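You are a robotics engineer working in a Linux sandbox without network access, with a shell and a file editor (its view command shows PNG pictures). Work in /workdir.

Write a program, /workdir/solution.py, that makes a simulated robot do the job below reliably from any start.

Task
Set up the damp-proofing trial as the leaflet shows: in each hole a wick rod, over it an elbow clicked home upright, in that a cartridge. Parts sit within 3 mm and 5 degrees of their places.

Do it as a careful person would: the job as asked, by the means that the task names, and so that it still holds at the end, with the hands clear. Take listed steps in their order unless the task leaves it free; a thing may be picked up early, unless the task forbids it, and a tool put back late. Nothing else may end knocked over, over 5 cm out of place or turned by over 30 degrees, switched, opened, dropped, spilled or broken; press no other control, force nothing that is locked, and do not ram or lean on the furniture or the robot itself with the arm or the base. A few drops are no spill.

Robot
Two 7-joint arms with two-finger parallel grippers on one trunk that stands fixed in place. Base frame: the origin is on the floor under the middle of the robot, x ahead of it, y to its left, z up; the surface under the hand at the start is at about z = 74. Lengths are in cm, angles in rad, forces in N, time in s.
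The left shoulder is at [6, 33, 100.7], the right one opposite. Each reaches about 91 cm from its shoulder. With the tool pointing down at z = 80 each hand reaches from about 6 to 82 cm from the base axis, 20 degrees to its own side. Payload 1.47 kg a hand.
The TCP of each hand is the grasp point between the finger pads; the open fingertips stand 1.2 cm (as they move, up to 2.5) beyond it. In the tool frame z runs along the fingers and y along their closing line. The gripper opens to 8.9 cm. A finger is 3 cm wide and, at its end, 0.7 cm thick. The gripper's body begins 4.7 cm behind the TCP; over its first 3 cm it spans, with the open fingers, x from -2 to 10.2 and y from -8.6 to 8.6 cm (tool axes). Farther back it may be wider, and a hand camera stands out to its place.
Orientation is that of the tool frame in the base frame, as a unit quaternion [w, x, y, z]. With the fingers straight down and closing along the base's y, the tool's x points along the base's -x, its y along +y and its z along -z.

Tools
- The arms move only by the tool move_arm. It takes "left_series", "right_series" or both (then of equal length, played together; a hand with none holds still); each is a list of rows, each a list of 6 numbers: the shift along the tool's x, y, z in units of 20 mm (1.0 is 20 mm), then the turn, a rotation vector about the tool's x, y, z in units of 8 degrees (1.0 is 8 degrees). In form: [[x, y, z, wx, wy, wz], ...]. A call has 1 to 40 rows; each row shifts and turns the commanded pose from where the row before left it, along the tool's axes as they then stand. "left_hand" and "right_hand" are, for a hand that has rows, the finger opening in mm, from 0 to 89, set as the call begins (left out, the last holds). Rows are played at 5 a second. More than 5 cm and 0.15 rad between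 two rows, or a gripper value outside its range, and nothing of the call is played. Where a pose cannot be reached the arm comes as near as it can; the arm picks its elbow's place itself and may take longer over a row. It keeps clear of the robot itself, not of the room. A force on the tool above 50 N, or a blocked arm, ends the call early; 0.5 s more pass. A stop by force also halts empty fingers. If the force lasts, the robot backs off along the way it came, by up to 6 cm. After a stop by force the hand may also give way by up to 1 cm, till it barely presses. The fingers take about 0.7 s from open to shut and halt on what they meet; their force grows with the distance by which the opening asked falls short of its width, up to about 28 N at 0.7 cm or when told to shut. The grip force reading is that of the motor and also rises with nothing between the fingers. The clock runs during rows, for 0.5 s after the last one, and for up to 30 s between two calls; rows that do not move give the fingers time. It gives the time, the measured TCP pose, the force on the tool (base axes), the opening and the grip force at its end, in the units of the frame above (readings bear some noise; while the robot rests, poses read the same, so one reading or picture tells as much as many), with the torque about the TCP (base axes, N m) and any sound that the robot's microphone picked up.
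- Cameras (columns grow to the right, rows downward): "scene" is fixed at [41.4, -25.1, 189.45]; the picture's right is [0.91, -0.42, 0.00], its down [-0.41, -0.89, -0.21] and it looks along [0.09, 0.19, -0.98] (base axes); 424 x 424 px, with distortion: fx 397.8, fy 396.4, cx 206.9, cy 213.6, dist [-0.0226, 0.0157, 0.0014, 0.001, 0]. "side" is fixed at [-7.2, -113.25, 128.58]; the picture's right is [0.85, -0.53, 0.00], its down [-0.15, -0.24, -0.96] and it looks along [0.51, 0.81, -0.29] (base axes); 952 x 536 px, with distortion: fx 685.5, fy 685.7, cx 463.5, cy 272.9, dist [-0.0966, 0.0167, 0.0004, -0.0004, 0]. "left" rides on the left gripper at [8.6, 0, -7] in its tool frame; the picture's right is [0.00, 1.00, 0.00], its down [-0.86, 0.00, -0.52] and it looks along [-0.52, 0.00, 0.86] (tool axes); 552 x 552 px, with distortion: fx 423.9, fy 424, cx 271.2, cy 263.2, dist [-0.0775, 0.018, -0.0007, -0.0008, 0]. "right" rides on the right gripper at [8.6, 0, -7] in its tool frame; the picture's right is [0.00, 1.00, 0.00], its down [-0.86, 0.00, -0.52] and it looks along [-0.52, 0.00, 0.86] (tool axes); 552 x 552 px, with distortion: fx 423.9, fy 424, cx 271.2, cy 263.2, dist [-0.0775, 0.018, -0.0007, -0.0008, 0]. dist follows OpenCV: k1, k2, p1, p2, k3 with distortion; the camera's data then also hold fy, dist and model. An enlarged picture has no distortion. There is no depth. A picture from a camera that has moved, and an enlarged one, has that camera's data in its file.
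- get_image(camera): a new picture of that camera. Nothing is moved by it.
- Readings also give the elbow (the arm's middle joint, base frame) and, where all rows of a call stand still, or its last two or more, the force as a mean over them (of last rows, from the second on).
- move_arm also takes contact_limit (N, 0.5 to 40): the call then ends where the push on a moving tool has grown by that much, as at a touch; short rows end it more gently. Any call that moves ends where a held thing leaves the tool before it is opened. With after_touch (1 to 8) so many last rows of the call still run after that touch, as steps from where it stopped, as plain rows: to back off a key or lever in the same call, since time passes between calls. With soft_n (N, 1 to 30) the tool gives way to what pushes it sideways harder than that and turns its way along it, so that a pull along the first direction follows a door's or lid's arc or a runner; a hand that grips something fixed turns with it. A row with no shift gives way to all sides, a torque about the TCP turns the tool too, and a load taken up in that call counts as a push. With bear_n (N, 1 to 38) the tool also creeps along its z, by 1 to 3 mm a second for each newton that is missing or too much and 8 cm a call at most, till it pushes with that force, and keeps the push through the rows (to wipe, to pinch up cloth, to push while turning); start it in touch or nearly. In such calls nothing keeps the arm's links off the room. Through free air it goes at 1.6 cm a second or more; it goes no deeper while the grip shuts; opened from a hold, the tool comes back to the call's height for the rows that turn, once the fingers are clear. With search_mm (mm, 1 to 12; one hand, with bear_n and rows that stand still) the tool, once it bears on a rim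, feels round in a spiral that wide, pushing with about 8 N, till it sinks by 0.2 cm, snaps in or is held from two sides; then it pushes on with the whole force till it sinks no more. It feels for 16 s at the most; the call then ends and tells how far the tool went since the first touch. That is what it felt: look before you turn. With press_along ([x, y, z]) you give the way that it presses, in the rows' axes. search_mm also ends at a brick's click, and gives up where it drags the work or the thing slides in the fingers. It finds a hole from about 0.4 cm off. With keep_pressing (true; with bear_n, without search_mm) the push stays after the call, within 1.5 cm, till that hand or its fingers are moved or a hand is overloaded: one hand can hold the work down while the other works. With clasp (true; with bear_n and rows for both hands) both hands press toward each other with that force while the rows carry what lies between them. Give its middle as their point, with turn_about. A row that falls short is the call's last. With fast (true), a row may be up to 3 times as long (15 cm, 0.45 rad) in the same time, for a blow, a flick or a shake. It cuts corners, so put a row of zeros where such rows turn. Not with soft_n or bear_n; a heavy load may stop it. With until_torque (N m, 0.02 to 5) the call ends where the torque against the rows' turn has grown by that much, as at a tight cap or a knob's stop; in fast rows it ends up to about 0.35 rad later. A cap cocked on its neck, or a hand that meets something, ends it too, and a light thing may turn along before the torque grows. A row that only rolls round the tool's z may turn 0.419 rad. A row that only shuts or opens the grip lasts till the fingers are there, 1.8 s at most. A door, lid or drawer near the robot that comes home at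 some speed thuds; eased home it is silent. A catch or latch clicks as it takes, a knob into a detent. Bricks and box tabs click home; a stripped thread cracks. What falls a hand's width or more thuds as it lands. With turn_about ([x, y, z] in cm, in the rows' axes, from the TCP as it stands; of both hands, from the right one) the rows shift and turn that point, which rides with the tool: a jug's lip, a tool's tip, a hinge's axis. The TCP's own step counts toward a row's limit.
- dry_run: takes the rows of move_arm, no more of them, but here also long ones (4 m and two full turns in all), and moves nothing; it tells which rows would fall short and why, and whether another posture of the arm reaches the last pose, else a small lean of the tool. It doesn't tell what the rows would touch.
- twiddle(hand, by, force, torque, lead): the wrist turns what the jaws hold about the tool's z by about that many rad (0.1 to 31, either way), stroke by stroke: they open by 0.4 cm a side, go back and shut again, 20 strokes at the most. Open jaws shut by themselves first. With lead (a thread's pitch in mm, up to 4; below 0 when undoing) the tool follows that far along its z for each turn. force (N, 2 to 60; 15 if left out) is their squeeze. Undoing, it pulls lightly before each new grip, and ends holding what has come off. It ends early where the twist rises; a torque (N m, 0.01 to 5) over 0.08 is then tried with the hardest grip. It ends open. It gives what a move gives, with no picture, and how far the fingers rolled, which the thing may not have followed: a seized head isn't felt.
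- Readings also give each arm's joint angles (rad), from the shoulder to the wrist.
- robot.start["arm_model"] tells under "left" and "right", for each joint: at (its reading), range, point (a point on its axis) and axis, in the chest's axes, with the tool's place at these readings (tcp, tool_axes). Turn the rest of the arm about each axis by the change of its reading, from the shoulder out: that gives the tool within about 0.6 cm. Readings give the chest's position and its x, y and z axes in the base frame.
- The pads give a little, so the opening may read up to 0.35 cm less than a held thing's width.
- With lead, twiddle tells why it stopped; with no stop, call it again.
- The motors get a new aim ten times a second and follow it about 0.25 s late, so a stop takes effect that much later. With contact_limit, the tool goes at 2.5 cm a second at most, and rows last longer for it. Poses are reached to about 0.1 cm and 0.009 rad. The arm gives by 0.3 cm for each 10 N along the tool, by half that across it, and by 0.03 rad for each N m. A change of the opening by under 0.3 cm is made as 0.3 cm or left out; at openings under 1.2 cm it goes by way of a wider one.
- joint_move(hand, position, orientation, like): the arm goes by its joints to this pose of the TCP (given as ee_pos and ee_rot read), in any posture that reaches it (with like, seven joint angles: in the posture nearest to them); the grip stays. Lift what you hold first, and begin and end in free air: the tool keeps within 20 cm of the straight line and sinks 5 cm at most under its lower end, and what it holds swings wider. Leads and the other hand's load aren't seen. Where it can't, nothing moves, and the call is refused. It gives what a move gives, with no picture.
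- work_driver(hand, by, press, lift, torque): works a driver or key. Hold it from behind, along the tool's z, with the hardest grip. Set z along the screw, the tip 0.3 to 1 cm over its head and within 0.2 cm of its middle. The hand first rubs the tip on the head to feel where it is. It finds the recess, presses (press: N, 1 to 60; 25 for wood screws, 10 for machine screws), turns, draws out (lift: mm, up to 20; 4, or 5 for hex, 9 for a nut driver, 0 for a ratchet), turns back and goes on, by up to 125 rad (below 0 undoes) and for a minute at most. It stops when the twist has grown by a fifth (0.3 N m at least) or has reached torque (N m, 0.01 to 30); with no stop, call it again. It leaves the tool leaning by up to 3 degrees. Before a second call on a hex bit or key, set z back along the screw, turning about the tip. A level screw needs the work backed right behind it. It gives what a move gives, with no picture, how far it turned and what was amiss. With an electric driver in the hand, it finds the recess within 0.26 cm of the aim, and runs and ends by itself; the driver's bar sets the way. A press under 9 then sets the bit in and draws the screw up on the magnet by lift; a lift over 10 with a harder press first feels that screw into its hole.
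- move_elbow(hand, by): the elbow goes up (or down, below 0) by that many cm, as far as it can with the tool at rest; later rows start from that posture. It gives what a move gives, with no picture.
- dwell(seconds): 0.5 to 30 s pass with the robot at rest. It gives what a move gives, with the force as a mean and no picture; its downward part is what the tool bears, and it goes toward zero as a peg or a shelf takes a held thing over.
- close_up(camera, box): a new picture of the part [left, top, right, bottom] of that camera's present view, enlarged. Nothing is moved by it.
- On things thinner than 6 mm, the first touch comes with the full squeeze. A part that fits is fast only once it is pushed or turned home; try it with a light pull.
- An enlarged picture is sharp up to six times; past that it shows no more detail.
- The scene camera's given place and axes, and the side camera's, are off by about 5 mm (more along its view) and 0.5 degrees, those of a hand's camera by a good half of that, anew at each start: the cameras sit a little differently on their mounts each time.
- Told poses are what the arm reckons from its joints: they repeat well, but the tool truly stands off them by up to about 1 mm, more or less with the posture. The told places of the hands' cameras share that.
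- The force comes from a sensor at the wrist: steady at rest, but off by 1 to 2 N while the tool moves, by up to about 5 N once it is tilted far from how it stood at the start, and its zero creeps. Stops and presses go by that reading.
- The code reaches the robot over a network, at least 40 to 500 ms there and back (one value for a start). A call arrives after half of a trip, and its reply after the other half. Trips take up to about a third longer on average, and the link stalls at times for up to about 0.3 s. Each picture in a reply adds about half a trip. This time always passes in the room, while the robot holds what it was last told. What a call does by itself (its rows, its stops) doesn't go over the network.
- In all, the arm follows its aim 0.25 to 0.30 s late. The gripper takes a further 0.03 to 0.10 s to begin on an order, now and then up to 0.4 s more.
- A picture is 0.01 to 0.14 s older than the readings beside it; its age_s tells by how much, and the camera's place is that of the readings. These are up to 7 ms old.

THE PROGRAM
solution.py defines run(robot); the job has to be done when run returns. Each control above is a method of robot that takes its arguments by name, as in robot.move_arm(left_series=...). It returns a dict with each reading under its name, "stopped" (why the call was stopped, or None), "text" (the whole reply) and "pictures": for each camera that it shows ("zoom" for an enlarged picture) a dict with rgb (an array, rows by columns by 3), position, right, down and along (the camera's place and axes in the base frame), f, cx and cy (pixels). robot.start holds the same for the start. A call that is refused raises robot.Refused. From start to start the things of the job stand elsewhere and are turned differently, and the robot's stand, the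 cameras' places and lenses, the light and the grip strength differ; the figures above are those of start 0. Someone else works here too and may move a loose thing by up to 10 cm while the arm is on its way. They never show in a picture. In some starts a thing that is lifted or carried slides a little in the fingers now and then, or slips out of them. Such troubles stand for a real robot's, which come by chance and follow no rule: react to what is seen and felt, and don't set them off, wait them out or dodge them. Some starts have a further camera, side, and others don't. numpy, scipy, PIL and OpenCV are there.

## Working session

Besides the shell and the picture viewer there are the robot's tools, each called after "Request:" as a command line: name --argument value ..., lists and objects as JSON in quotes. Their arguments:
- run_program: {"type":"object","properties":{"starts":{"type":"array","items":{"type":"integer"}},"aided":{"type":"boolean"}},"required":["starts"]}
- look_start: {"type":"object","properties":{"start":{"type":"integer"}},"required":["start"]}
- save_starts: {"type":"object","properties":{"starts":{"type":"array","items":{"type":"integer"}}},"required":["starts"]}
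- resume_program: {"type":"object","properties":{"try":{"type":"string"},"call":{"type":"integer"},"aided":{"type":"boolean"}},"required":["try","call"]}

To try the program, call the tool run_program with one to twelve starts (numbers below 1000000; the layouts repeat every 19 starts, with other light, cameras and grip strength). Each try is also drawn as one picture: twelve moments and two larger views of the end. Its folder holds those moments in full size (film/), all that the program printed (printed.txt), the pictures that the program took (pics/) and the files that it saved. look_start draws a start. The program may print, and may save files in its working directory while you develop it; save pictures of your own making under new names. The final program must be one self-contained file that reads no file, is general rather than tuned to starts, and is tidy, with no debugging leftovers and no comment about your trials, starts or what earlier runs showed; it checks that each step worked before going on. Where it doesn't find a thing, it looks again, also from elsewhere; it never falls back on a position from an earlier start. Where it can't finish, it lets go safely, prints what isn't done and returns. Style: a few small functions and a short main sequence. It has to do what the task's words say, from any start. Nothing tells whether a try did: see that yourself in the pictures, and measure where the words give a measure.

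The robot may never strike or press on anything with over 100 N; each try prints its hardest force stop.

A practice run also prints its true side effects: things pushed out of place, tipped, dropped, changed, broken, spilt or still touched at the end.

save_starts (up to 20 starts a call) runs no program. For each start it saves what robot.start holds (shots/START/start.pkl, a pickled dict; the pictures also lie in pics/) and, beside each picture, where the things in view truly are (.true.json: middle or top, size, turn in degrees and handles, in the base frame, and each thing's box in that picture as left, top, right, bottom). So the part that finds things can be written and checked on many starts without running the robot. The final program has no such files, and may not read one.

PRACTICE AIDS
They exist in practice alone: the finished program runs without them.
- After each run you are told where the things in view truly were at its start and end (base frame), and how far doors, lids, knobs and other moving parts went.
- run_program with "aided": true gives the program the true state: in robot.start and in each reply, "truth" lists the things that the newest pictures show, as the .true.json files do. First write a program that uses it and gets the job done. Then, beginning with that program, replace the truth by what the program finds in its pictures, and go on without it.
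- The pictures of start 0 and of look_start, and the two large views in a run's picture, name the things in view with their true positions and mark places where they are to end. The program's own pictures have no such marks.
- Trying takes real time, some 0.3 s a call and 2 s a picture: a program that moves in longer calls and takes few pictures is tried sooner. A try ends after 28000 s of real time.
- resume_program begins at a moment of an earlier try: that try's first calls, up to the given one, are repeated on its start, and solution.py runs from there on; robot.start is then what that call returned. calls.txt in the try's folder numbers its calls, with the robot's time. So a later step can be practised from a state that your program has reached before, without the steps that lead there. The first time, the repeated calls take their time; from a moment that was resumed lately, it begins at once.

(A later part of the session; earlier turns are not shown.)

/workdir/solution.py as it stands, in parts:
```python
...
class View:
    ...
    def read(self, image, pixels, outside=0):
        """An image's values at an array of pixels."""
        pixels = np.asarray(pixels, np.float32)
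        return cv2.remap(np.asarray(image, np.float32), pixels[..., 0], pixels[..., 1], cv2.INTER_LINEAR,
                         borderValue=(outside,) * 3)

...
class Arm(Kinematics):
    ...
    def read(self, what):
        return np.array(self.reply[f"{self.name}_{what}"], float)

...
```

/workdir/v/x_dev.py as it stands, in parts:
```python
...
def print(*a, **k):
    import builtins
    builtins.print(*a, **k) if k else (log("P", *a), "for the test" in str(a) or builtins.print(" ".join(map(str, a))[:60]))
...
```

```bash
cd /workdir && sed -n 860,1290p solution.py
```

```text
        return hand_skin(round(max(self.gap, 0), 1))

    @property
    def resting(self):
        return distance(self.pose, self.rest_pose) < 3

    @property
    def contorted(self):
        return abs(self.read("joint angles")[2]) > 1.2

    def follow(self, way, **options):
        """Move along poses; tells why the move ended early, if it did."""
        for first in range(0, len(way), 40):
            start, piece = self.aim, way[first:first + 40]
            self.reply = self.robot.move_arm(**{f"{self.name}_series": rows_along(start, piece)}, **options)
            self.snapped |= "snap" in self.reply["text"]
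            stop = self.reply["stopped"] or ("out of reach" if "out of reach" in self.reply["text"] else None)
            self.aim = self.pose if stop else piece[-1]
            if stop and TOUCH in stop:
                line = [pose for a, b in zip([start] + piece, piece) for pose in between(a, b, 0.04)]
                self.aim = min([start] + line, key=functools.partial(distance, self.pose))
            if stop:
                return stop
        return None

    def go(self, pose, step=2.0, **options):
        return self.follow(between(self.aim, pose, step), **options)

    def slide(self, by, step=2.0, **options):
        return self.go(frame(by) @ self.aim, step, **options)

    def settle(self, pose):
        """Go to a pose in free air, and take out any clear miss."""
        if distance(self.aim, pose) > 0.02 or angle(self.aim, pose) > 0.1:
            insist(self.go(pose, 1.0))
        if distance(self.pose, pose) > 0.13 or angle(self.pose, pose) > 0.55:
            self.aim = self.pose
            insist(self.go(pose, 1.0))

    def jaws(self, opening):
        self.follow([self.aim] * 3, **{f"{self.name}_hand": 10 * opening})

    def can_follow(self, way):
        coarse = way[::-1][::-(-len(way) // 40)][::-1]
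        reply = self.robot.dry_run(**{f"{self.name}_series": rows_along(self.aim, coarse)})
        return "would fall short" not in reply["text"]

    def swing_to(self, pose, may_detour=True):
        """Go by the joints to a pose in free air, in a comfortable posture; a swing too wide is made in two."""
        joints = self.posture(pose)
        orientation = np.roll(Rotation.from_matrix(pose[:3, :3]).as_quat(), 1)
        like = {} if joints is None else {"like": joints.tolist()}
        try:
            self.reply = self.robot.joint_move(hand=self.name, position=pose[:3, 3].tolist(),
                                               orientation=orientation.tolist(), **like)
        except self.robot.Refused as refusal:
            insist(not may_detour and f"refused: {refusal}")
            height = max(108, pose[2, 3], self.aim[2, 3])
            self.swing_to(hand_pose((36, 22 * self.side, height), heading(pose[:3, 1]) - 90), False)
            self.swing_to(pose, False)
            return
        self.aim = self.pose if self.reply["stopped"] else pose
        insist(self.reply["stopped"])

    def photograph(self):
        return self.robot.get_image(camera=self.name)["pictures"][self.name]

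    def view(self, picture, pose, gap):
        view = View(picture, camera_pose(picture) @ self.camera_error, self.cast)
        view.hidden = view.cover(fingers(gap, PADS + LINKS[:2]), pose, 3)
        return view

    def look(self):
        return self.view(self.photograph(), self.pose, self.gap)

    def calibrate(self, shots):
        """Find the camera's tint, and its true place from where the open fingers show in its pictures."""
        picture, pose, gap = shots[0]
        self.cast = colour_cast([shot[0] for shot in shots])
        mount = self.mount = inverse(pose) @ camera_pose(picture)
        view = View({**picture, "rgb": np.max([shot[0]["rgb"] for shot in shots], 0)}, mount, self.cast)
        view.hidden[-70:] = True
        moved, share = fit([fingers(gap, PADS)], frame(), [(view, view.hidden)], (0.2, 0.2, 0.4, 0.17, 0.17, 0.17),
                           mount, reaches=(30, 20, 12, 8, 5, 3, 3))
        if share > 0.5:
            self.camera_error = inverse(moved @ mount) @ mount


# ---------------------------------------------------------------- planning

HOVER, LIFT, SAG = 7.0, 2.5, 2.2


def back_off(pose, by):
    return pose @ shift(z=-by)


def crossings(bench, start, goal, ignore):
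    """Ways over the table as their costs and bends; short ones over the bare top cost least."""
    (x0, y0, _), (x1, y1, _) = place(inverse(bench.wall), [start[:3, 3], goal[:3, 3]])
    end, clutter, rated = np.copysign(36, y0), bench.clutter(ignore), []
    ways = [[], [((x0 + x1) / 2 - 12, (y0 + y1) / 2)], [(x0, y1)], [(x1, y0)]]
    for lane in (-10, -15, -21):
        ways += [[(lane, y1)], [(lane, y0), (lane, y1)], [(x0, end), (lane, end), (lane, y1)]]
    for way in ways:
        corners = place(bench.wall, [(x, y, 0) for x, y in [(x0, y0), *way, (x1, y1)]])[:, :2]
        heights = ndimage.map_coordinates(clutter, (dotted(corners, 1.0) - GROUND[0, 0]).T, order=0)
        rated.append((np.sum(0.1 + 0.06 * heights), corners[1:-1]))
    return rated[:2] + sorted(rated[2:], key=lambda pair: pair[0])[:4]


def routes(bench, arm, start, goal, skin, ignore=(), last_joint=None):
    """Clear ways between two poses, the low, short and safe ones first."""
    if bench.room([goal], skin, ignore) < 0.1:
        return
    turns = arm.whole_turns(start, goal, last_joint)
    tight = min(1.0, bench.room([start, goal], skin, ignore) - 0.1)
    overhung = bench.room(between(start, raised(start, 8), 1.0), skin, ignore) < tight
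    options = itertools.product((0, 2.5, 5, 8, 12, 16, 20, 24), crossings(bench, start, goal, ignore))
    options = sorted(options, key=lambda option: option[0] + option[1][0])
    for out, (rise, (_, bends)) in itertools.product([start, frame(-6 * bench.wall[:3, 0]) @ start][:1 + overhung], options):
        height = max(start[2, 3], goal[2, 3]) + rise
        first, last = [arm.within_reach(raised(pose, height - pose[2, 3])) for pose in (out, goal)]
        across = between(first, last, roll=turns, bends=[(*bend, height) for bend in bends])
        ends = between(start, out, 1.0)[:-1] + between(out, first, 2.0), between(last, goal, 2.0)
        if (max(map(arm.stretch, across)) < MAX_STRETCH and bench.room(across, skin, ignore) > 1.0
                and bench.room(ends[0] + ends[1], skin, ignore) > tight
                and bench.room([raised(pose, -SAG) for pose in across], skin, ignore) > 0):
            yield ends[0] + [first] + across + [last] + ends[1]


class Stance:
    """The hand at one end of a move; turn tells which way round it holds a part that looks the same both ways."""

    def __init__(self, bench, arm, grip, turn, pose, passes, ignore):
        self.bench, self.arm, self.grip, self.turn, self.pose = bench, arm, grip, turn, pose
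        self.passes, self.ignore, self.winding, self.misses = passes, ignore, arm.winding(pose), 0
        failures = sum(other.arm is arm and distance(other.pose, pose) < 1.5 and angle(other.pose, pose) < 40
                       for other in bench.failures)
        self.cost = arm.strain(pose) + (0.3 * failures if failures < 2 else np.inf)

    def opening(self):
        """How wide the fingers have room to open; None if the hand has no room or reach."""
        poses, width = self.passes(), self.grip.width
        if max(map(self.arm.stretch, poses)) > MAX_STRETCH + 0.5:
            return None
        shut = self.bench.room([self.pose], hand_skin(width), self.ignore)
        for opening, margin in ((width + 2.0, min(0.55, shut - 0.05)), (width + 1.0, 0.25), (width + 0.7, 0.1)):
            if shut > 0.25 and self.bench.room(poses, hand_skin(round(opening, 1)), self.ignore) > margin:
                return opening if self.arm.posture(self.pose) is not None else None
        return None


class Goal:
    """Where a part is to go: to a pose on the table, or into a hole of the wall."""

    def __init__(self, bench, kind, pose=None, hole=None):
        self.bench, self.kind, self.table_pose, self.hole = bench, kind, pose, hole

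    @property
    def pose(self):
        return self.table_pose if self.hole is None else self.bench.wall @ HOLES[self.hole] @ self.kind.seat

    @property
    def way_in(self):
        return np.array([0, 0, -LIFT]) if self.hole is None else self.bench.wall[:3, :3] @ self.kind.way_in

    @property
    def direction(self):
        return self.way_in / np.linalg.norm(self.way_in)

    def ready(self, hand):
        """The hand's pose just before the part goes in."""
        return frame(-self.way_in) @ hand

    def deepest(self, hand):
        """The hand's pose with the part home, or as far in as the fingers may go."""
        if self.hole is None or self.kind is not rod:
            return hand
        tips = place(inverse(self.bench.wall) @ hand, hand_skin(1.2))
        return frame(-self.direction * max(0, tips[tips[:, 2] < 14.5, 0].max() + 0.5)) @ hand

    def passes(self, hand):
        end = self.deepest(hand)
        return between(self.ready(hand), end) + [self.ready(hand), back_off(end, 4)]

    def stances(self, arm, grip, ignore):
        ignore = ignore + [thing for thing in self.bench.things if self.hole is not None and thing.hole == self.hole]
        turns = self.kind.turns if self.kind is cartridge else [frame()]
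        hands = [self.pose @ turn @ grip.pose for turn in turns]
        stances = [Stance(self.bench, arm, grip, turn, self.deepest(hand), functools.partial(self.passes, hand), ignore)
                   for turn, hand in zip(turns, hands)]
        return [stance for stance in stances if np.isfinite(stance.cost)]


class Move:
    """One arm's way of taking a thing to a goal."""

    def __init__(self, thing, goal, pick, drop, cost):
        self.thing, self.goal, self.pick, self.drop, self.cost = thing, goal, pick, drop, cost
        self.bench, self.arm, self.grip, self.kind = pick.bench, pick.arm, pick.grip, thing.kind
        self.held = inverse(self.grip.pose)

    def skin(self):
        """The hand's skin together with that of the part it holds."""
        return np.vstack([hand_skin(self.grip.width), place(self.held, self.kind.skin)])

    def target(self):
        """The part's last pose."""
        return self.goal.pose @ self.drop.turn

    def hand(self):
        """The hand's pose with the part at its goal."""
        return self.target() @ inverse(self.held)

    def in_hand(self):
        return -0.4 < self.arm.gap - self.grip.width < 0.3

    def fallen_out(self):
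        """Give up a part that has been let go in its hole and is no longer there."""
        self.bench.things.remove(self.thing)
        raise Setback(f"the {self.kind.name} has fallen out")

    def works(self):
        if self.pick.misses > 1 or self.pick.opening is None or self.drop.opening is None:
            return False
        start, end = raised(self.pick.pose, LIFT), self.goal.ready(self.hand())
        way = next(routes(self.bench, self.arm, start, end, self.skin(), self.drop.ignore), None)
        self.pick.misses += way is None
        return way is not None


def approach(pose):
    return [back_off(pose, by) for by in (0, 1.5, 3, 5, HOVER)]


def rescue_grips(bench, arms, thing):
    """Grips that suit the way a part lies, the best first; they only serve to lift it clear."""
    kind, grips = thing.kind, []
    laid = [kind.nearest_posture(thing.pose) @ turn for turn in kind.turns]
    for width, point, closings in kind.pinches:
        level = [closing for closing in closings @ thing.pose[:3, :3].T if abs(closing[2]) < 0.4]
        for closing, tilt, across in itertools.product(level, (0, -20, 20, -38, 38, -55, 55), (0, -1.2, 1.2)):
            axes = inverse(thing.pose) @ spin("z", heading(closing) - 90) @ spin("x", np.degrees(np.arcsin(closing[2])))
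            grip = Grip(width, point, tilt, across, 0.15 + width / 6, axes=axes[:3, :3], final=False)
            hand, opened = thing.pose @ grip.pose, hand_skin(round(width + 0.7, 1))
            strain = min(arm.strain(hand) for arm in arms) + min(slant(pose @ grip.pose) for pose in laid) / 4
            room = bench.room(approach(hand)[:3], opened, [thing]) if np.isfinite(strain) else 0
            if room > 0.1 and gaps(kind.shape, frame(), place(grip.pose, opened)).min() > 0.25:
                grip.cost = abs(across) / 4 + np.linalg.norm(point - kind.middle) / 4 + 3 * max(0, 0.8 - room)
                grips.append((grip.cost + strain, grip))
    return [grip for _, grip in sorted(grips, key=lambda pair: pair[0])[:24]]


def picks_of(bench, arms, thing, grips=None):
    """The ways to take hold of a thing, by arm and grip."""
    picks = {}
    for arm, grip in itertools.product(arms, thing.kind.grips if grips is None else grips):
        hands = [thing.pose @ turn @ grip.pose for turn in thing.kind.turns]
        stances = [Stance(bench, arm, grip, turn, hand, functools.partial(approach, hand), [thing])
                   for turn, hand in zip(thing.kind.turns, hands)]
        picks[arm, grip] = [stance for stance in stances if np.isfinite(stance.cost)]
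    return picks


def best_move(picks, goal, favourite=None):
    """The easiest move that works, given the picks of each thing."""
    moves = []
    for thing in picks:
        for (arm, grip), stances in picks[thing].items():
            if stances and (grip.final or goal.hole is None):
                base = grip.cost + distance(thing.pose, goal.pose) / 80 + thing.setbacks + 0.3 * (arm is not favourite)
                moves += [Move(thing, goal, pick, drop, base + pick.cost + drop.cost + abs(pick.winding - drop.winding) / 300)
                          for drop in goal.stances(arm, grip, [thing]) for pick in stances]
    return next((move for move in sorted(moves, key=lambda move: move.cost) if move.works()), None)


def in_the_way(bench, point, margin=0):
    """Whether something tall here would hinder the hands at the rods and the holes."""
    x, y, _ = place(inverse(bench.wall), point)
    return x < margin and abs(y) < 30 + margin


def free_spots(bench, thing, near, keep_off):
    """Places on the table, well apart, where a thing has room to stand; the handiest first."""
    column = np.array([(0, 0, z) for z in (2, 5, 9, 13)], float) + (0, 0, TABLE_Z)
    others = [other for other in bench.things if other is not thing]
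    rated = []
    for x, y in itertools.product(np.arange(-24, 20, 2.0), np.arange(-60, 61, 2.0)):
        spot = place(bench.wall, (x, y, 0)) * (1, 1, 0)
        behind = x > -6 and abs(y) < 34
        if behind or bench.inland(spot) < 6 or keep_off and in_the_way(bench, spot, 1.5):
            continue
        if keep_off and any(other.kind in (rod, elbow) and other.hole is None
                            and np.linalg.norm(other.middle()[:2] - spot[:2]) < 16 for other in others):
            continue
        room = min([gaps(other.kind.shape, other.pose, column + spot).min() for other in others
                    if np.linalg.norm(other.middle()[:2] - spot[:2]) < other.kind.size / 2 + 10] + [9.0])
        if room > 4:
            rated.append((np.linalg.norm(spot[:2] - near[:2]) - 4 * room - 2 * min(bench.inland(spot), 12), spot))
    spots = []
    for _, spot in sorted(rated, key=lambda pair: pair[0]):
        if all(np.linalg.norm(spot - other) > 5 for other in spots):
            spots.append(spot)
    return spots


def table_goals(bench, thing, spots, posture, yaws=(0,)):
    """Goals that leave a thing in a posture on one of these spots."""
    for spot, yaw in itertools.product(spots, yaws):
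        turned = frame(turn=bench.wall[:3, :3]) @ spin("z", yaw) @ posture
        pose = frame(spot - turned[:3, :3] @ thing.kind.middle * (1, 1, 0)) @ turned
        if bench.room([raised(pose, 0.7)], thing.kind.skin, [thing]) > 1:
            yield Goal(bench, thing.kind, pose)


def move_aside(bench, arms, thing, onward=None, as_it_lies=False):
    """A move to a free spot: out of the way, or to where the thing can be taken on to a further goal."""
    grips = rescue_grips(bench, arms, thing) if as_it_lies else None
    picks, home = {thing: picks_of(bench, arms, thing, grips)}, thing.pose
    if not any(stance.opening for stances in picks[thing].values() for stance in stances):
        return None
    near = thing.middle() if onward is None else place(onward.pose, (-12, 0, 0)) * 0.6 + thing.middle() * 0.4
    spots = free_spots(bench, thing, near, keep_off=onward is None)[:25]
    goals = (table_goals(bench, thing, spots[:12], thing.kind.nearest_posture(home), QUARTERS) if as_it_lies
             else table_goals(bench, thing, spots, thing.kind.postures[0]))
    for goal in goals:
        move = best_move(picks, goal)
        if move and onward is not None:
            thing.pose = goal.pose
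            move = (best_move({thing: picks_of(bench, arms, thing)}, onward)
                    or as_it_lies and move_aside(bench, arms, thing, onward)) and move
            thing.pose = home
        if move:
            return move
    return None


def hemmed_in(bench, thing):
    """Whether a thing stands so near the wall that the parts on it would bar the way to it."""
    x, y, _ = place(inverse(bench.wall), thing.middle())
    return x > -12 and abs(y) < 29 and thing.setbacks < 4


def moves_toward(bench, arms, goal, favourite):
    """Moves that put a part into a hole or prepare for that, the most urgent first; None for each that fails."""
    for thing in sorted(bench.loose(cartridge), key=lambda thing: thing.pose[1, 3]):
        if goal.kind is not cartridge and in_the_way(bench, thing.middle()) and thing.setbacks < 4:
            yield move_aside(bench, arms, thing) or move_aside(bench, arms, thing, as_it_lies=True)
    things = sorted(bench.loose(goal.kind), key=lambda thing: distance(thing.pose, goal.pose) + 80 * thing.setbacks)
    for group in ([thing for thing in things if hemmed_in(bench, thing) and goal.kind is not rod], things):
        yield best_move({thing: picks_of(bench, arms, thing) for thing in group}, goal, favourite)
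        for thing in group:
            yield move_aside(bench, arms, thing, goal) or move_aside(bench, arms, thing, goal, as_it_lies=True)
    for thing, kind in itertools.product(things, PARTS):
        for other in bench.loose(kind):
            if kind is not goal.kind and np.linalg.norm(other.middle() - thing.middle()) < 15:
                yield move_aside(bench, arms, other)


# ---------------------------------------------------------------- getting about and looking

FIRST_LOOKS = {"left": [((33, 45, 111), 0, -11), ((33, 16, 111), 0, -11), ((50, 35, 108), -20, -10)],
               "right": [((33, -42, 111), 0, -11), ((33, -13, 111), 0, -11), ((58, -25, 108), 0, -5)]}
FURTHER_LOOKS = [(16, -16), (16, 16), (14, -42), (14, 42), (-14, -45), (-14, -15), (-14, 15), (-14, 45),
                 (16, 0), (-5, -30), (-5, 0), (-5, 30), (28, -45), (28, 45)]


def aloft(bench, arm, pose, skin):
    """The pose, raised until the hand may swing over everything."""
    top = max([TABLE_Z + 14.5] + [place(thing.pose, thing.kind.skin)[:, 2].max() for thing in bench.things])
    return arm.within_reach(raised(pose, max(0, top + 6 - place(pose, skin)[:, 2].min())))


def drawn_back(bench, pose):
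    """The pose, brought so far from the leaflet that no swing by the joints can reach that."""
    return frame(-bench.wall[:3, 0] * max(0, place(inverse(bench.wall), pose[:3, 3])[0] - 4)) @ pose


def clear_way(bench, arm, goal, skin, ignore=()):
    ways = routes(bench, arm, arm.aim, goal, skin, ignore, arm.read("joint angles")[6])
    return next(filter(arm.can_follow, itertools.islice(ways, 5)), None)


def travel(bench, arm, goal, skin=None, ignore=()):
    """Go along a clear way to a pose."""
    way = clear_way(bench, arm, goal, arm.skin if skin is None else skin, ignore)
    insist(arm.follow(way) if way else "no clear way")


def fly(bench, arm, goal, skin=None, ignore=()):
    """Go up, and then by the joints to above a pose."""
    skin = arm.skin if skin is None else skin
    top, end = aloft(bench, arm, arm.aim, skin), aloft(bench, arm, goal, skin)
    start = drawn_back(bench, top)
    if distance(arm.aim, start) > 0.5:
        way = clear_way(bench, arm, start, skin, ignore)
        insist(arm.follow(way) if way else arm.follow(between(arm.aim, top) + between(top, start), contact_limit=12))
    arm.swing_to(drawn_back(bench, end))
    if distance(arm.aim, end) > 0.5:
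        travel(bench, arm, end, skin, ignore)


def make_room(bench, arms, worker=None):
    """Take every arm but the working one to its rest."""
    for arm in arms:
        if arm is not worker and not arm.resting:
            fly(bench, arm, arm.rest_pose)


def survey(arms):
    """Look over the table with both hands; gives what stands there."""
    views = []
    for arm, other in zip(arms, arms[::-1]):
        other.swing_to(other.rest_pose)
        shots = []
        for look in FIRST_LOOKS[arm.name]:
            arm.swing_to(hand_pose(*look))
            shots.append((arm.photograph(), arm.pose, arm.gap))
        arm.calibrate(shots)
        views += [arm.view(*shot) for shot in shots]
    wall = find_wall(views)
    if wall is None:
        raise Setback("the wall was not found")
    bench = Bench(wall, find_table(views))
    bench.observe(views)
    for thing in bench.things:
        thing.doubtful = thing.seen_from > 100
    return bench
```

```bash
cd /workdir && sed -n 1290,1705p solution.py
```

```text
def viewpoint(bench, arms, point, earlier):
    """The arm and the pose that give the best view of a point, from another side than some earlier views."""
    options = []
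    for arm, yaw, tilt in itertools.product(arms, range(0, 360, 30), (-30, -15, 0, 15)):
        camera = hand_pose((0, 0, 0), yaw, tilt) @ arm.mount
        pose = hand_pose(point - camera[:3, 3] + camera[:3, 2] * 36 / camera[2, 2], yaw, tilt)
        pose = aloft(bench, arm, pose, hand_skin(8.9))
        x, y, z = place(inverse(pose @ arm.mount), point)
        eye = place(pose, arm.mount[:3, 3])
        cost = (arm.strain(pose) / 4 + 4 * (x ** 2 + y ** 2) / z ** 2 + z / 30 + 0.1 * arm.resting
                + max(0, 1.5 - bench.room([frame()], np.linspace(eye, point, 30)[:-5]))
                + sum(max(0, 3 - np.linalg.norm(eye - view.pose[:3, 3]) / 10) for view in earlier)
                + distance(pose, drawn_back(bench, pose)) / 20 + 9 * (bench.room([pose], hand_skin(8.9)) < 3))
        options.append((cost, arm, pose))
    return min(options, key=lambda option: option[0])[1:]


def look_at(bench, arms, point, count=1):
    """Views of a point, all taken by one arm."""
    views, choice = [], arms
    for _ in range(count):
        arm, pose = viewpoint(bench, choice, point, views)
        with contextlib.suppress(Setback):
            make_room(bench, arms, arm)
            fly(bench, arm, pose)
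            arm.jaws(8.9)
            views, choice = views + [arm.look()], [arm]
    return views


def study(bench, arms):
    """Look from three sides at parts that have turned up or moved, and at a patch of a missing part's colour."""
    def find(kind, point, thing=None):
        views = look_at(bench, arms, point, 3)
        if len(views) > 1:
            bench.locate(views, kind, point, thing)

    for thing in [thing for kind in PARTS for thing in bench.loose(kind) if thing.doubtful]:
        thing.doubtful = False
        find(thing.kind, thing.middle(), thing)
    patches = [patch for patch in bench.patches if len(bench.all(patch[1])) < patch[1].count]
    if patches:
        find(*max(patches, key=lambda patch: patch[0])[1:])


def take_stock(bench, arms, near=None, thorough=False):
    """Look from further places for as long as a part is missing, first and most closely where it was."""
    points, suspects = [place(bench.wall, (x, y, 3)) for x, y in FURTHER_LOOKS], []
    if near is not None:
        points = sorted(points + [np.r_[near[:2], TABLE_Z + 3]], key=lambda point: np.linalg.norm(point[:2] - near[:2]))
        suspects = [(np.inf, kind, points[0]) for kind in PARTS]
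    for point in points:
        bench.patches, suspects = suspects, []
        if thorough or bench.missing():
            bench.observe(look_at(bench, arms, point))
        study(bench, arms)


def gauge_wall(bench, arms, arm):
    """Measure the holes from close by, so that they are known the way this arm reckons."""
    views = []
    make_room(bench, arms, arm)
    for y in (-15 * arm.side, 0, 15 * arm.side):
        pose = arm.within_reach(bench.wall @ hand_pose((-8, y, 13), 0, 15))
        with contextlib.suppress(Setback):
            if not views:
                fly(bench, arm, pose)
                arm.jaws(8.9)
            travel(bench, arm, pose)
            views.append(arm.look())
    for view, thing in itertools.product(views, bench.things):
        if place(inverse(bench.wall), thing.middle())[0] < 3:
            view.hidden |= view.cover(thing.kind.shape, thing.pose, 4)
    wall, share = fit([WALL] + MOUTHS, bench.wall, [(view, view.hidden) for view in views],
                      (0.3, 0.3, 0.2, 0.1, 0.1, 0.6)) if views else (None, 0)
    arm.wall = wall if share > 0.3 else bench.wall


# ---------------------------------------------------------------- handling one part

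SNUG, LOOSE = (0.1, 0.03, 0.1, 0.2, 0.5, 0.2), (0.6, 0.03, 0.6, 0.3, 6, 0.3)
SLIDES = [frame()] + [shift(x, 0, z) @ spin("y", turn) for x in (-0.7, 0.7) for z in (-0.7, 0.7) for turn in (-14, 0, 14)]
LEANS = [frame()] + [spin(axis, turn) for axis in "xy" for turn in (-2, 2)]
NUDGES = [(0, 0), (0, 0.25), (0, -0.25), (0.25, 0), (-0.25, 0), (0, 0.5), (0, -0.5)]
BORE_DEPTH, BORE_PLAY, MAX_OVERHANG, MAX_LEAN, MAX_RISE = 1.4, 0.22, 4.65, 1.25, 0.13


def check_pick(move):
    """Look at the thing to be taken; gives the hand's pose for that."""
    bench, thing, missing = move.bench, move.thing, move.bench.missing()
    bench.observe([move.arm.look()])
    if thing in bench.things and thing.match < 0.4:
        bench.things.remove(thing)
    grasp = thing.pose @ move.pick.turn @ move.grip.pose
    if thing not in bench.things or distance(grasp, move.pick.pose) > 1.5 or angle(grasp, move.pick.pose) > 10:
        raise Setback(f"the {move.kind.name} is not where it was")
    insist(bench.missing() > missing and "a part has gone from its place")
    if bench.room(approach(grasp), hand_skin(round(move.pick.opening, 1)), [thing]) < 0.1:
        raise Setback(f"no room at the {move.kind.name}")
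    return grasp


def line_up(move):
    """Come to hover over the thing, until two looks agree on its place; gives the hand's pose for taking it."""
    fly(move.bench, move.arm, back_off(move.pick.pose, HOVER))
    move.arm.jaws(move.pick.opening)
    grasp = check_pick(move)
    for _ in range(3):
        travel(move.bench, move.arm, back_off(grasp, HOVER))
        before, grasp = grasp, check_pick(move)
        if distance(before, grasp) < 0.4:
            return grasp
    raise Setback(f"the place of the {move.kind.name} is unclear")


def take(move):
    """Close the fingers on the thing."""
    arm, grasp = move.arm, line_up(move)
    move.pick.pose = grasp
    try:
        arm.settle(back_off(grasp, HOVER - 1))
        insist(arm.go(grasp, 1.0, contact_limit=8))
        arm.jaws(0)
        insist(not move.in_hand() and f"the {move.kind.name} was not gripped well")
    except Setback:
        arm.jaws(move.pick.opening)
        arm.go(back_off(grasp, HOVER))
        raise
    move.bench.things.remove(move.thing)


def carry(move):
    """Lift the held part and bring it to just before its goal."""
    bench, arm, ready, ignore = move.bench, move.arm, move.goal.ready(move.hand()), move.drop.ignore
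    insist(arm.go(raised(arm.aim, LIFT), 0.6))
    way = not arm.contorted and clear_way(bench, arm, ready, move.skin(), ignore)
    insist(way and arm.follow(way))
    if not way or arm.contorted:
        fly(bench, arm, ready, move.skin(), ignore)
        travel(bench, arm, ready, move.skin(), ignore)
    insist(np.linalg.norm(arm.read("ft_force")) > 12 and "something is in the way")


def gauge_grip(move):
    """See how the part sits in the fingers now, for it may have slid; tells whether it was made out."""
    view, tool, shapes = move.arm.look(), move.arm.pose, [move.kind.shape]
    view.blockers, view.colours["pale"] = (fingers(move.arm.gap, PADS + LINKS[:2]), tool), view.colours["grey"]
    views, pads = [(view, np.zeros_like(view.hidden))], tool @ shift(z=1)
    pose, share = fit(shapes, tool @ move.held, views, SNUG, pads, (6, 4, 3))
    guesses = [fit(shapes, pads @ slide @ shift(z=-1) @ move.held, views, LOOSE, pads, (28, 20, 12, 7, 4, 3)) for slide in SLIDES]
    slid, slid_share = max(guesses, key=lambda guess: guess[1])
    if slid_share > max(0.45, share + 0.14):
        pose, share = fit(shapes, slid, views, LOOSE, pads, (6, 4, 3))
    if share > 0.2:
        move.held = inverse(tool) @ pose
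    return share > 0.2


def press(arm, end, direction, limit, beyond, clicks=False):
    """Push toward a pose, yielding sideways, until it clicks, bottoms or is passed; gives the way left and whether it is firm.

    A part has bottomed when it stands still near the pose under clearly more force than it took to slide.
    """
    unloaded, arm.snapped, righted, sliding, before = arm.read("ft_force"), False, 0.0, 0.0, np.inf
    stop = arm.go(end, 0.4, contact_limit=min(8, limit))
    insist(stop and LOST in stop and stop)
    for _ in range(40):
        force, pose, aim = arm.read("ft_force") - unloaded, arm.pose, arm.aim
        push, left = -force @ direction, (end - pose)[:3, 3] @ direction
        sliding, before = max(sliding, push) if before - left > 0.12 else sliding, left
        firm = arm.snapped or not clicks and (left < 0.22 and push > sliding + 4 or left < 0.5 and push > limit)
        if firm or push > limit or left + beyond < 0.08:
            break
        if angle(pose, end) > 0.5 and righted < 2.5:
            righted += 0.7 * angle(pose, end)
            aim = frame(aim[:3, 3], twist(np.r_[0, 0, 0, 0.7 * turn_between(pose, end)])[:3, :3] @ aim[:3, :3])
        step = np.clip(left - 0.1, 0.3 if beyond and limit > 8 else 0.15, 0.5 if push < limit - 8 else 0.3)
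        if arm.go(frame(step * direction + 0.03 * (force + push * direction)) @ aim, 0.25):
            break
    arm.go(frame(-left * direction) @ end)
    return left, firm or arm.snapped


def cramped(move, hand):
    """Whether the hand lacks the room to come to this pose."""
    return move.bench.room(move.goal.passes(hand), hand_skin(move.grip.width), move.drop.ignore) < 0.15


def lay_down(move):
    """Lower the held part until it rests on the table."""
    gauge_grip(move)
    hand = move.hand()
    if cramped(move, hand) or angle(hand, move.drop.pose) > 40:
        hand = move.drop.pose
    move.arm.settle(move.goal.ready(hand))
    press(move.arm, hand, move.goal.direction, 3, 0.6)


def feed(move):
    """Bring the held part into its hole, or as far as the fingers may go; tells whether it is surely home."""
    bench, arm, goal, kind = move.bench, move.arm, move.goal, move.kind
    across = np.array([bench.wall[:3, 1], np.cross(goal.direction, bench.wall[:3, 1])])
    for nudge in NUDGES:
        seen, hand = gauge_grip(move), frame(nudge @ across) @ move.hand()
        askew = angle(hand, move.drop.pose) > 25 or distance(hand, goal.deepest(hand)) > MAX_OVERHANG
        insist((not seen or askew or cramped(move, hand)) and f"the {kind.name} has slid too far in the fingers")
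        arm.settle(goal.ready(hand))
        left, home = press(arm, goal.deepest(hand), goal.direction, kind.force, 0.35 * (kind is not rod), kind is elbow)
        insist(not move.in_hand() and f"the {kind.name} has left the fingers")
        if left < kind.slack:
            return home and kind is not rod
        insist(arm.go(goal.ready(hand), 1.0))
    raise Setback(f"the {kind.name} does not go in")


def deliver(move):
    """Carry the held part to its goal and let go of it; tells whether it is surely home."""
    carry(move)
    home, thing = lay_down(move) if move.goal.hole is None else feed(move), move.thing
    thing.pose, thing.hole, thing.seen_from, thing.propped = move.target(), move.goal.hole, np.inf, False
    move.bench.things.append(thing)
    move.arm.jaws(move.drop.opening)
    return home


def drooping(move):
    """The pose that a rod sinks to when it is let go part way in its hole."""
    hole = move.target() @ inverse(rod.seat)
    middle = place(inverse(hole) @ move.arm.pose @ move.held, (0, 0, 0))[0] - BORE_DEPTH
    slope = BORE_PLAY / max(2.0, middle + 5.5) * (middle < 0)
    return hole @ shift(BORE_DEPTH, 0, -BORE_PLAY / 2) @ spin("y", -np.degrees(slope)) @ shift(middle)


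def regrip(move, pose, grip):
    """Take hold of a part as it sits in its hole, set it straight and press it home."""
    arm, way = move.arm, move.goal.direction
    move.grip, move.held = grip, inverse(grip.pose)
    arm.go(pose @ grip.pose, 1.0, contact_limit=8)
    arm.jaws(0)
    if not move.in_hand():
        arm.jaws(move.drop.opening)
        move.fallen_out()
    arm.go(frame(-way * ((move.hand() - arm.aim)[:3, 3] @ way)) @ move.hand(), 0.3)
    left, firm = press(arm, move.hand(), way, move.kind.force, 0.8)
    arm.jaws(move.drop.opening)
    return firm and left < 0.5


def push_home(move):
    """Push a part that sits in its hole the rest of the way with the closed fingers."""
    arm, way, kind = move.arm, move.goal.direction, move.kind
    tips = place(frame(turn=move.drop.pose[:3, :3]), [(x, 0, fingertip(0)) for x in (-1.49, 1.49)])
    lead = tips[(tips @ way).argmax()] if np.ptp(tips @ way) > 0.3 else tips.mean(0)
    hand = frame(place(move.target(), kind.back) - lead, move.drop.pose[:3, :3])
    behind = frame(-(kind.slack + 1) * way) @ hand
    insist(arm.slide(-way * ((arm.aim - behind)[:3, 3] @ way), contact_limit=12))
    arm.settle(behind)
    arm.jaws(0)
    left, firm = press(arm, hand, way, 38, 0.5, kind is elbow)
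    insist(arm.go(behind))
    arm.jaws(move.drop.opening)
    if left < -0.4 and not firm:
        move.fallen_out()
    return firm or abs(left) < 0.15


def inspect(move):
    """The pose of a cartridge that stands in its elbow."""
    arm, target = move.arm, move.target()
    insist(arm.go(back_off(target @ move.grip.pose, 4)))
    view, nozzle = arm.look(), target @ shift(z=2)
    views = [(view, move.bench.hiding(view, cartridge, target, move.thing))]
    guesses = [fit([CARTRIDGE], nozzle @ lean @ shift(z=-2), views, (0.12, 0.12, 0.12, 3, 3, 0.01), nozzle, (7, 5, 3, 3))
               for lean in LEANS]
    pose, share = max(guesses, key=lambda guess: guess[1])
    move.thing.doubtful = share < 0.5 or slant(arm.pose) > 0.65
    return pose if share > 0.5 else target


def finish(move, home):
    """Set right what is still amiss with a part that has been let go in its hole."""
    pushes = 0
    for _ in range(6):
        if not home:
            home = regrip(move, drooping(move), END_GRIP) if move.kind is rod else push_home(move)
            continue
        pose = inspect(move) if move.kind is cartridge else move.target()
        if angle(pose, move.target()) > MAX_LEAN:
            home = regrip(move, pose, move.grip)
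        elif (pose - move.target())[2, 3] > MAX_RISE * (1 + pushes):
            home, pushes = push_home(move), pushes + 1
        else:
            return
    insist(not home and f"the {move.kind.name} is not home")


def set_down(move):
    """Put a part that is still in the hand onto a free spot, or else back where it was taken."""
    bench, arm, thing = move.bench, move.arm, move.thing
    spots = free_spots(bench, thing, arm.pose[:3, 3], keep_off=move.kind is cartridge)
    for posture in (move.kind.postures[0], move.kind.nearest_posture(thing.pose)):
        for goal in table_goals(bench, thing, spots, posture, (0, 90, 270)):
            for drop in sorted(goal.stances(arm, move.grip, []), key=lambda drop: drop.cost + angle(drop.pose, arm.pose) / 200):
                if drop.opening:
                    move.goal, move.drop = goal, drop
                    return deliver(move)
    move.goal, move.drop = Goal(bench, move.kind, thing.pose), move.pick
    return deliver(move)


# ---------------------------------------------------------------- the job

def release(arm):
    """Lower what the hand holds until it rests on something, and let go of it."""
    arm.go(raised(arm.aim, -30), contact_limit=3)
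    arm.jaws(min(8.9, arm.gap + 2))


def recover(move, arms):
    """After a setback, put down what is still in the hand and look for what has gone."""
    def holding():
        return move.thing not in move.bench.things and move.in_hand()

    for thing in move.bench.all(cartridge):
        thing.doubtful |= thing.hole is not None
    move.thing.setbacks += 1
    move.bench.failures.append(move.drop if holding() else move.pick)
    for _ in range(4):
        try:
            if holding():
                set_down(move)
        except Setback:
            move.bench.failures += [move.drop] * 2
    if holding():
        release(move.arm)
    take_stock(move.bench, arms, move.arm.pose[:3, 3])


def prepare(bench, arms, move):
    """Clear the way for a move, and take the wall to stand where the moving arm reckons it does."""
    for arm in sorted(arms, key=lambda arm: arm is move.arm):
        if move.goal.hole is not None and arm.wall is None:
            gauge_wall(bench, arms, arm)
    if move.arm.wall is not None:
        bench.wall = move.arm.wall
    make_room(bench, arms, move.arm)


def fill(bench, arms, kind, hole):
    """Get a part of a kind into a hole."""
    goal, searches, bench.failures = Goal(bench, kind, hole=hole), 0, []
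    for _ in range(24):
        move = next(filter(None, moves_toward(bench, arms, goal, next((arm for arm in arms if not arm.resting), None))), None)
        if move is None:
            searches, bench.failures = searches + 1, []
            insist(searches > 3 and f"no {kind.name} can be taken")
            take_stock(bench, arms, thorough=True)
            continue
        try:
            prepare(bench, arms, move)
            take(move)
            home = deliver(move)
            if move.goal is goal:
                return finish(move, home)
        except Setback as setback:
            if move.thing in bench.things and move.thing.hole is not None:
                raise
            print("Setback:", setback)
            recover(move, arms)
    raise Setback("too many setbacks")


def review(bench, arms, thing):
    """Look again, from above, at a seated cartridge that was not seen well or may have been struck, and set it right."""
    goal = Goal(bench, cartridge, hole=thing.hole)
    stances = [stance for arm in arms for grip in cartridge.grips[:3] for stance in goal.stances(arm, grip, [])]
    stances.sort(key=lambda stance: stance.cost + 0.3 * stance.arm.resting + angle(stance.pose, stance.arm.pose) / 400)
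    for stance in itertools.islice((stance for stance in stances if stance.opening), 0, 9, 3):
        move, hover = Move(thing, goal, stance, stance, 0), back_off(stance.pose, HOVER)
        with contextlib.suppress(Setback):
            prepare(bench, arms, move)
            fly(bench, move.arm, hover)
            move.arm.jaws(stance.opening)
            travel(bench, move.arm, hover)
            finish(move, True)
            if not thing.doubtful:
                return
    print(f"Cartridge {thing.hole + 1} could not be checked.")


def let_go(bench, arms):
    """Put down whatever is still held, and take the hands away."""
    for arm in arms:
        if arm.gap > 0.5 and arm.read("finger_force") > 8:
            release(arm)
    with contextlib.suppress(Setback):
        make_room(bench, arms)


def run(robot):
    arms, bench = [Arm(robot, "left"), Arm(robot, "right")], None
    steps = list(itertools.product(PARTS, reversed(range(len(HOLES)))))
    try:
        bench = survey(arms)
        take_stock(bench, arms)
        while steps:
            fill(bench, arms, *steps[0])
            steps.pop(0)
        for thing in [thing for thing in bench.all(cartridge) if thing.doubtful and thing.hole is not None]:
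            review(bench, arms, thing)
    except Setback as setback:
        print(f"Stopped ({setback}). Not done:", ", ".join(f"{kind.name} {hole + 1}" for kind, hole in steps))
    if bench:
        let_go(bench, arms)
```

```bash
cd /workdir && (python3 -m pyflakes solution.py || true) 2>&1 | head; awk 'length>125{print FILENAME": "FNR": "length}' solution.py; python3 - <<'E'
import ast,re,collections
t=open('solution.py').read()
tree=ast.parse(t)
names=[]
for n in ast.walk(tree):
    if isinstance(n,(ast.FunctionDef,ast.ClassDef)): names.append(n.name)
for n in tree.body:
    if isinstance(n,ast.Assign):
        for x in ast.walk(n.targets[0]):
            if isinstance(x,ast.Name): names.append(x.id)
for nm in names:
    if len(re.findall(r'\b'+nm+r'\b',t))<2: print('unused',nm)
print(sorted([(n.end_lineno-n.lineno+1,n.name) for n in ast.walk(tree) if isinstance(n,ast.FunctionDef)])[-8:])
E
grep -n "#" solution.py | grep -v -- "-----" ; grep -n "open(\|print(" solution.py; cat v/x_dev.py | head -80
```

```text
python3.13: No module named pyflakes
solution.py: 411: 126
solution.py: 717: 130
solution.py: 1133: 126
solution.py: 1441: 130
solution.py: 1451: 127
solution.py: 1594: 128
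solution.py: 1644: 126
unused wrapped
unused run
[(19, 'survey'), (20, 'move_aside'), (22, 'fill'), (22, 'free_spots'), (23, 'press'), (24, 'edges'), (27, 'fit'), (27, 'posture')]
1659:            print("Setback:", setback)
1679:    print(f"Cartridge {thing.hole + 1} could not be checked.")
1703:        print(f"Stopped ({setback}). Not done:", ", ".join(f"{kind.name} {hole + 1}" for kind, hole in steps))


# ======== dev logging
import pickle, time, traceback
np.set_printoptions(precision=2, suppress=True, linewidth=250)
LOG = open("log.txt", "w"); SHOTS = []; G = {"n": 0, "pic": 0, "t0": time.time(), "time": 0, "bench": None, "truth": None}
def log(*a):
    print(*a, file=LOG, flush=True)
def ypr(P):
    return np.array([wrapped(heading(P[:3, 1]) - 90), -np.degrees(np.arcsin(np.clip(P[2, 0], -1, 1))), np.degrees(np.arcsin(P[2, 1]))]).round(1)
class Spy:
    def __init__(self, robot):
        self.r = robot; self.start = robot.start; self.Refused = robot.Refused
    def __getattr__(self, name):
        def call(**k):
            G["n"] += 1
            try:
                r = getattr(self.r, name)(**k)
            except self.Refused as e:
                log(f"  #{G['n']} {name} REFUSED {e}"); raise
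            if name == "get_image":
                G["truth"] = r.get("truth"); G["pic"] += 1; G["picture"] = r["pictures"][k["camera"]]
            elif name == "dry_run":
                if "would fall short" in r["text"]: log(f"  #{G['n']} dry", r["text"][:260].replace("\n", " | "))
            else:
                h = k.get("hand") or ("left" if "left_series" in k else "right")
                P = frame(r[h + "_ee_pos"], Rotation.from_quat(np.roll(r[h + "_ee_rot"], -1)).as_matrix())
                G["time"] = r["time"]
                extra = [l for l in r["text"].split("\n") if l.startswith("heard") or "reach" in l]
                log(f"  #{G['n']} t{r['time']:.0f} {h[0]} {'J' if name == 'joint_move' else len(k[h + '_series'])}", P[:3, 3], ypr(P), "F", np.round(r[h + "_ft_force"], 1),
                    "T", np.array(r[h + "_torque"]), "g", r[h + "_finger_gap"], "j3,7", np.array(r[h + "_joint angles"])[[2, 6]], (r["stopped"] or "")[-150:].replace("the commanded pose now lies on the row's line, as far along as the tool got", "")[-60 if "as much" in (r["stopped"] or "") else 0:], *extra)
            return r
        return call
NAMES = {"wick rod": "wick rod", "elbow": "feed elbow", "cartridge": "fluid cartridge"}
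def versus(kind, pose):
    c = place(pose, {"wick rod": (0, 0, 0), "elbow": (2.3, 0, 1.325), "cartridge": (0, 0, 7.25)}[kind.name])
    T = [t for t in G["truth"] or [] if t["name"] == NAMES[kind.name]]
    if not T: return f"est {c}"
    t = min(T, key=lambda t: np.linalg.norm(t["centre"] - c))
    ax = pose[:3, 2 if kind is cartridge else 0]
    return f"est-true {c - t['centre']} axis {ax} true {t['centre']} yaw {t['yaw']} tilt {t['tilt']} ft {t.get('foot_top_z')}"
def state():
    b = G["bench"]
    return b and dict(wall=b.wall, table=b.table, things=[(t.kind.name, t.pose, t.hole, t.seen_from) for t in b.things])
_look = Arm.look
def look(self):
    v = _look(self); p = dict(G["picture"]); p["rgb"] = cv2.imencode(".jpg", p["rgb"], [cv2.IMWRITE_JPEG_QUALITY, 97, cv2.IMWRITE_JPEG_SAMPLING_FACTOR, cv2.IMWRITE_JPEG_SAMPLING_FACTOR_444])[1]
    m = G.get("move")
    SHOTS.append(dict(n=G["n"], why=traceback.extract_stack()[-2].name, pic=p, arm=self.name, pose=self.pose, gap=self.gap, cast=self.cast, err=self.camera_error, wall=self.wall, truth=G["truth"], state=state(),
                      move=m and dict(kind=m.kind.name, held=m.held, grip=m.grip.pose, target=m.target(), hole=m.goal.hole)))
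    log(f"  #{G['n']} shot {len(SHOTS) - 1} {SHOTS[-1]['why']}")
    return v
Arm.look = look
def wrap(name, after=None, before=None):
    f = globals()[name]
    def g(*a, **k):
        s = before(*a, **k) if before else None
        try:
            r = f(*a, **k)
        except Setback as e:
            log(f"! {name}: {e}"); raise
        if after: after(r, s, *a, **k)
        return r
    globals()[name] = g
def _take(m):
    G["move"] = m
    log(f"== t{G['time']:.0f} real {time.time() - G['t0']:.0f} {m.arm.name} {m.kind.name} at", m.thing.middle(), "->", m.goal.hole if m.goal.hole is not None else m.goal.pose[:3, 3], "grip", m.kind.grips.index(m.grip) if m.grip in m.kind.grips else "rescue", ypr(m.pick.pose), ypr(m.drop.pose), "open", m.pick.opening, m.drop.opening)
def _survey(r, s, arms):
    G["bench"] = r; log("survey wall", r.wall[:3, 3], heading(r.wall[:3, 0]), [(k.name, len(r.all(k))) for k in PARTS + (rest, rack)])
def _grip(r, s, m):
    D = m.held @ m.grip.pose
    log("> grip shift", place(m.held, m.kind.middle) - place(inverse(m.grip.pose), m.kind.middle), "turn", np.degrees(Rotation.from_matrix(D[:3, :3]).as_rotvec()), "SLID" if distance(s, m.held) > 0.3 or angle(s, m.held) > 1.8 else "", versus(m.kind, m.arm.pose @ m.held))
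wrap("survey", _survey); wrap("take", None, _take); wrap("deliver"); wrap("carry")
wrap("take_stock", lambda r, s, b, *a, **k: log("> stock", [(k.name, len(b.all(k))) for k in PARTS]))
wrap("check_pick", lambda r, s, m: log("> pick", versus(m.kind, m.thing.pose)))
wrap("gauge_grip", _grip, lambda m: m.held)
wrap("gauge_wall", lambda r, s, b, arms, a: log("> wall", a.name, a.wall[:3, 3], np.degrees(turn_between(frame(), a.wall)), a.wall is b.wall))
wrap("press", lambda r, s, a, *x: log("> press left", round(r[0], 2), r[1], "snap" if a.snapped else ""))
wrap("push_home", lambda r, s, m: log("> push", r)); wrap("regrip", lambda r, s, m, *a: log("> regrip", r))
wrap("set_down", None, lambda m: log("> set_down")); wrap("finish"); wrap("feed")
```

```bash
cd /workdir && cat ed.py; awk 'length>120{print FNR": "length": "$0}' solution.py
```

```text
def sub(f,a,b):
    t=open(f).read(); assert t.count(a)==1,(f,a,t.count(a)); open(f,'w').write(t.replace(a,b))
def block(f,first,nxt,new):
    t=open(f).read(); i=t.index(first); j=t.index(nxt,i+1) if nxt else len(t); open(f,'w').write(t[:i]+new+t[j:])
87: 121:     turns = Rotation.from_rotvec(np.outer(parts, (0, 0, 2 * np.pi * roll))) * Rotation.from_rotvec(np.outer(parts, turn))
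165: 123: LEAFLET_STAND = [box((23, 50), (-25, 25), (0, 13)), box((26, 50), (-23, 23), (13, 24)), box((32, 50), (-23, 23), (24, 42))]
361: 124:         slants = Rotation.from_euler("yz", list(itertools.product(range(-84, 85, 12), FULL_TURN)), degrees=True).as_matrix()
411: 126:            for height, cost, tilts in ((11.7, 0, (0, 15, -15, 30, -33, 45, 60)), (9.0, 0.1, (45, 60)), (12.9, 0.6, (15, -15)))
456: 121:     pose, share = fit([WALL], shift(x, y, TABLE_Z) @ spin("z", yaw) @ shift(-5), [(view, view.hidden) for view in views],
582: 121:         return evidence, cv2.distanceTransform((evidence > 0.2).astype(np.uint8), cv2.DIST_L2, 3) * self.pixel_size(view)
625: 123:             return max([self.examine(views, kind, pose, itself, freedom) for pose in poses], key=lambda sight: sight.match)
717: 130:     scores = np.array([ndimage.map_coordinates(votes, (centre + spokes / 0.4).T, order=0, cval=-3).mean(0) for centre in centres])
808: 121:         return slant(pose) + max(0, stretch - 55, 20 - from_trunk) / 6 + max(0, abs(self.winding(pose) - 180) - 140) / 60
980: 125:     for out, (rise, (_, bends)) in itertools.product([start, frame(-6 * bench.wall[:3, 0]) @ start][:1 + overhung], options):
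1133: 126:                 moves += [Move(thing, goal, pick, drop, base + pick.cost + drop.cost + abs(pick.winding - drop.winding) / 300)
1373: 122: SLIDES = [frame()] + [shift(x, 0, z) @ spin("y", turn) for x in (-0.7, 0.7) for z in (-0.7, 0.7) for turn in (-14, 0, 14)]
1441: 130:     guesses = [fit(shapes, pads @ slide @ shift(z=-1) @ move.held, views, LOOSE, pads, (28, 20, 12, 7, 4, 3)) for slide in SLIDES]
1451: 127:     """Push toward a pose, yielding sideways, until it clicks, bottoms or is passed; gives the way left and whether it is firm.
1564: 121:     guesses = [fit([CARTRIDGE], nozzle @ lean @ shift(z=-2), views, (0.12, 0.12, 0.12, 3, 3, 0.01), nozzle, (7, 5, 3, 3))
1594: 128:             for drop in sorted(goal.stances(arm, move.grip, []), key=lambda drop: drop.cost + angle(drop.pose, arm.pose) / 200):
1644: 126:         move = next(filter(None, moves_toward(bench, arms, goal, next((arm for arm in arms if not arm.resting), None))), None)
1665: 121:     """Look again, from above, at a seated cartridge that was not seen well or may have been struck, and set it right."""
```

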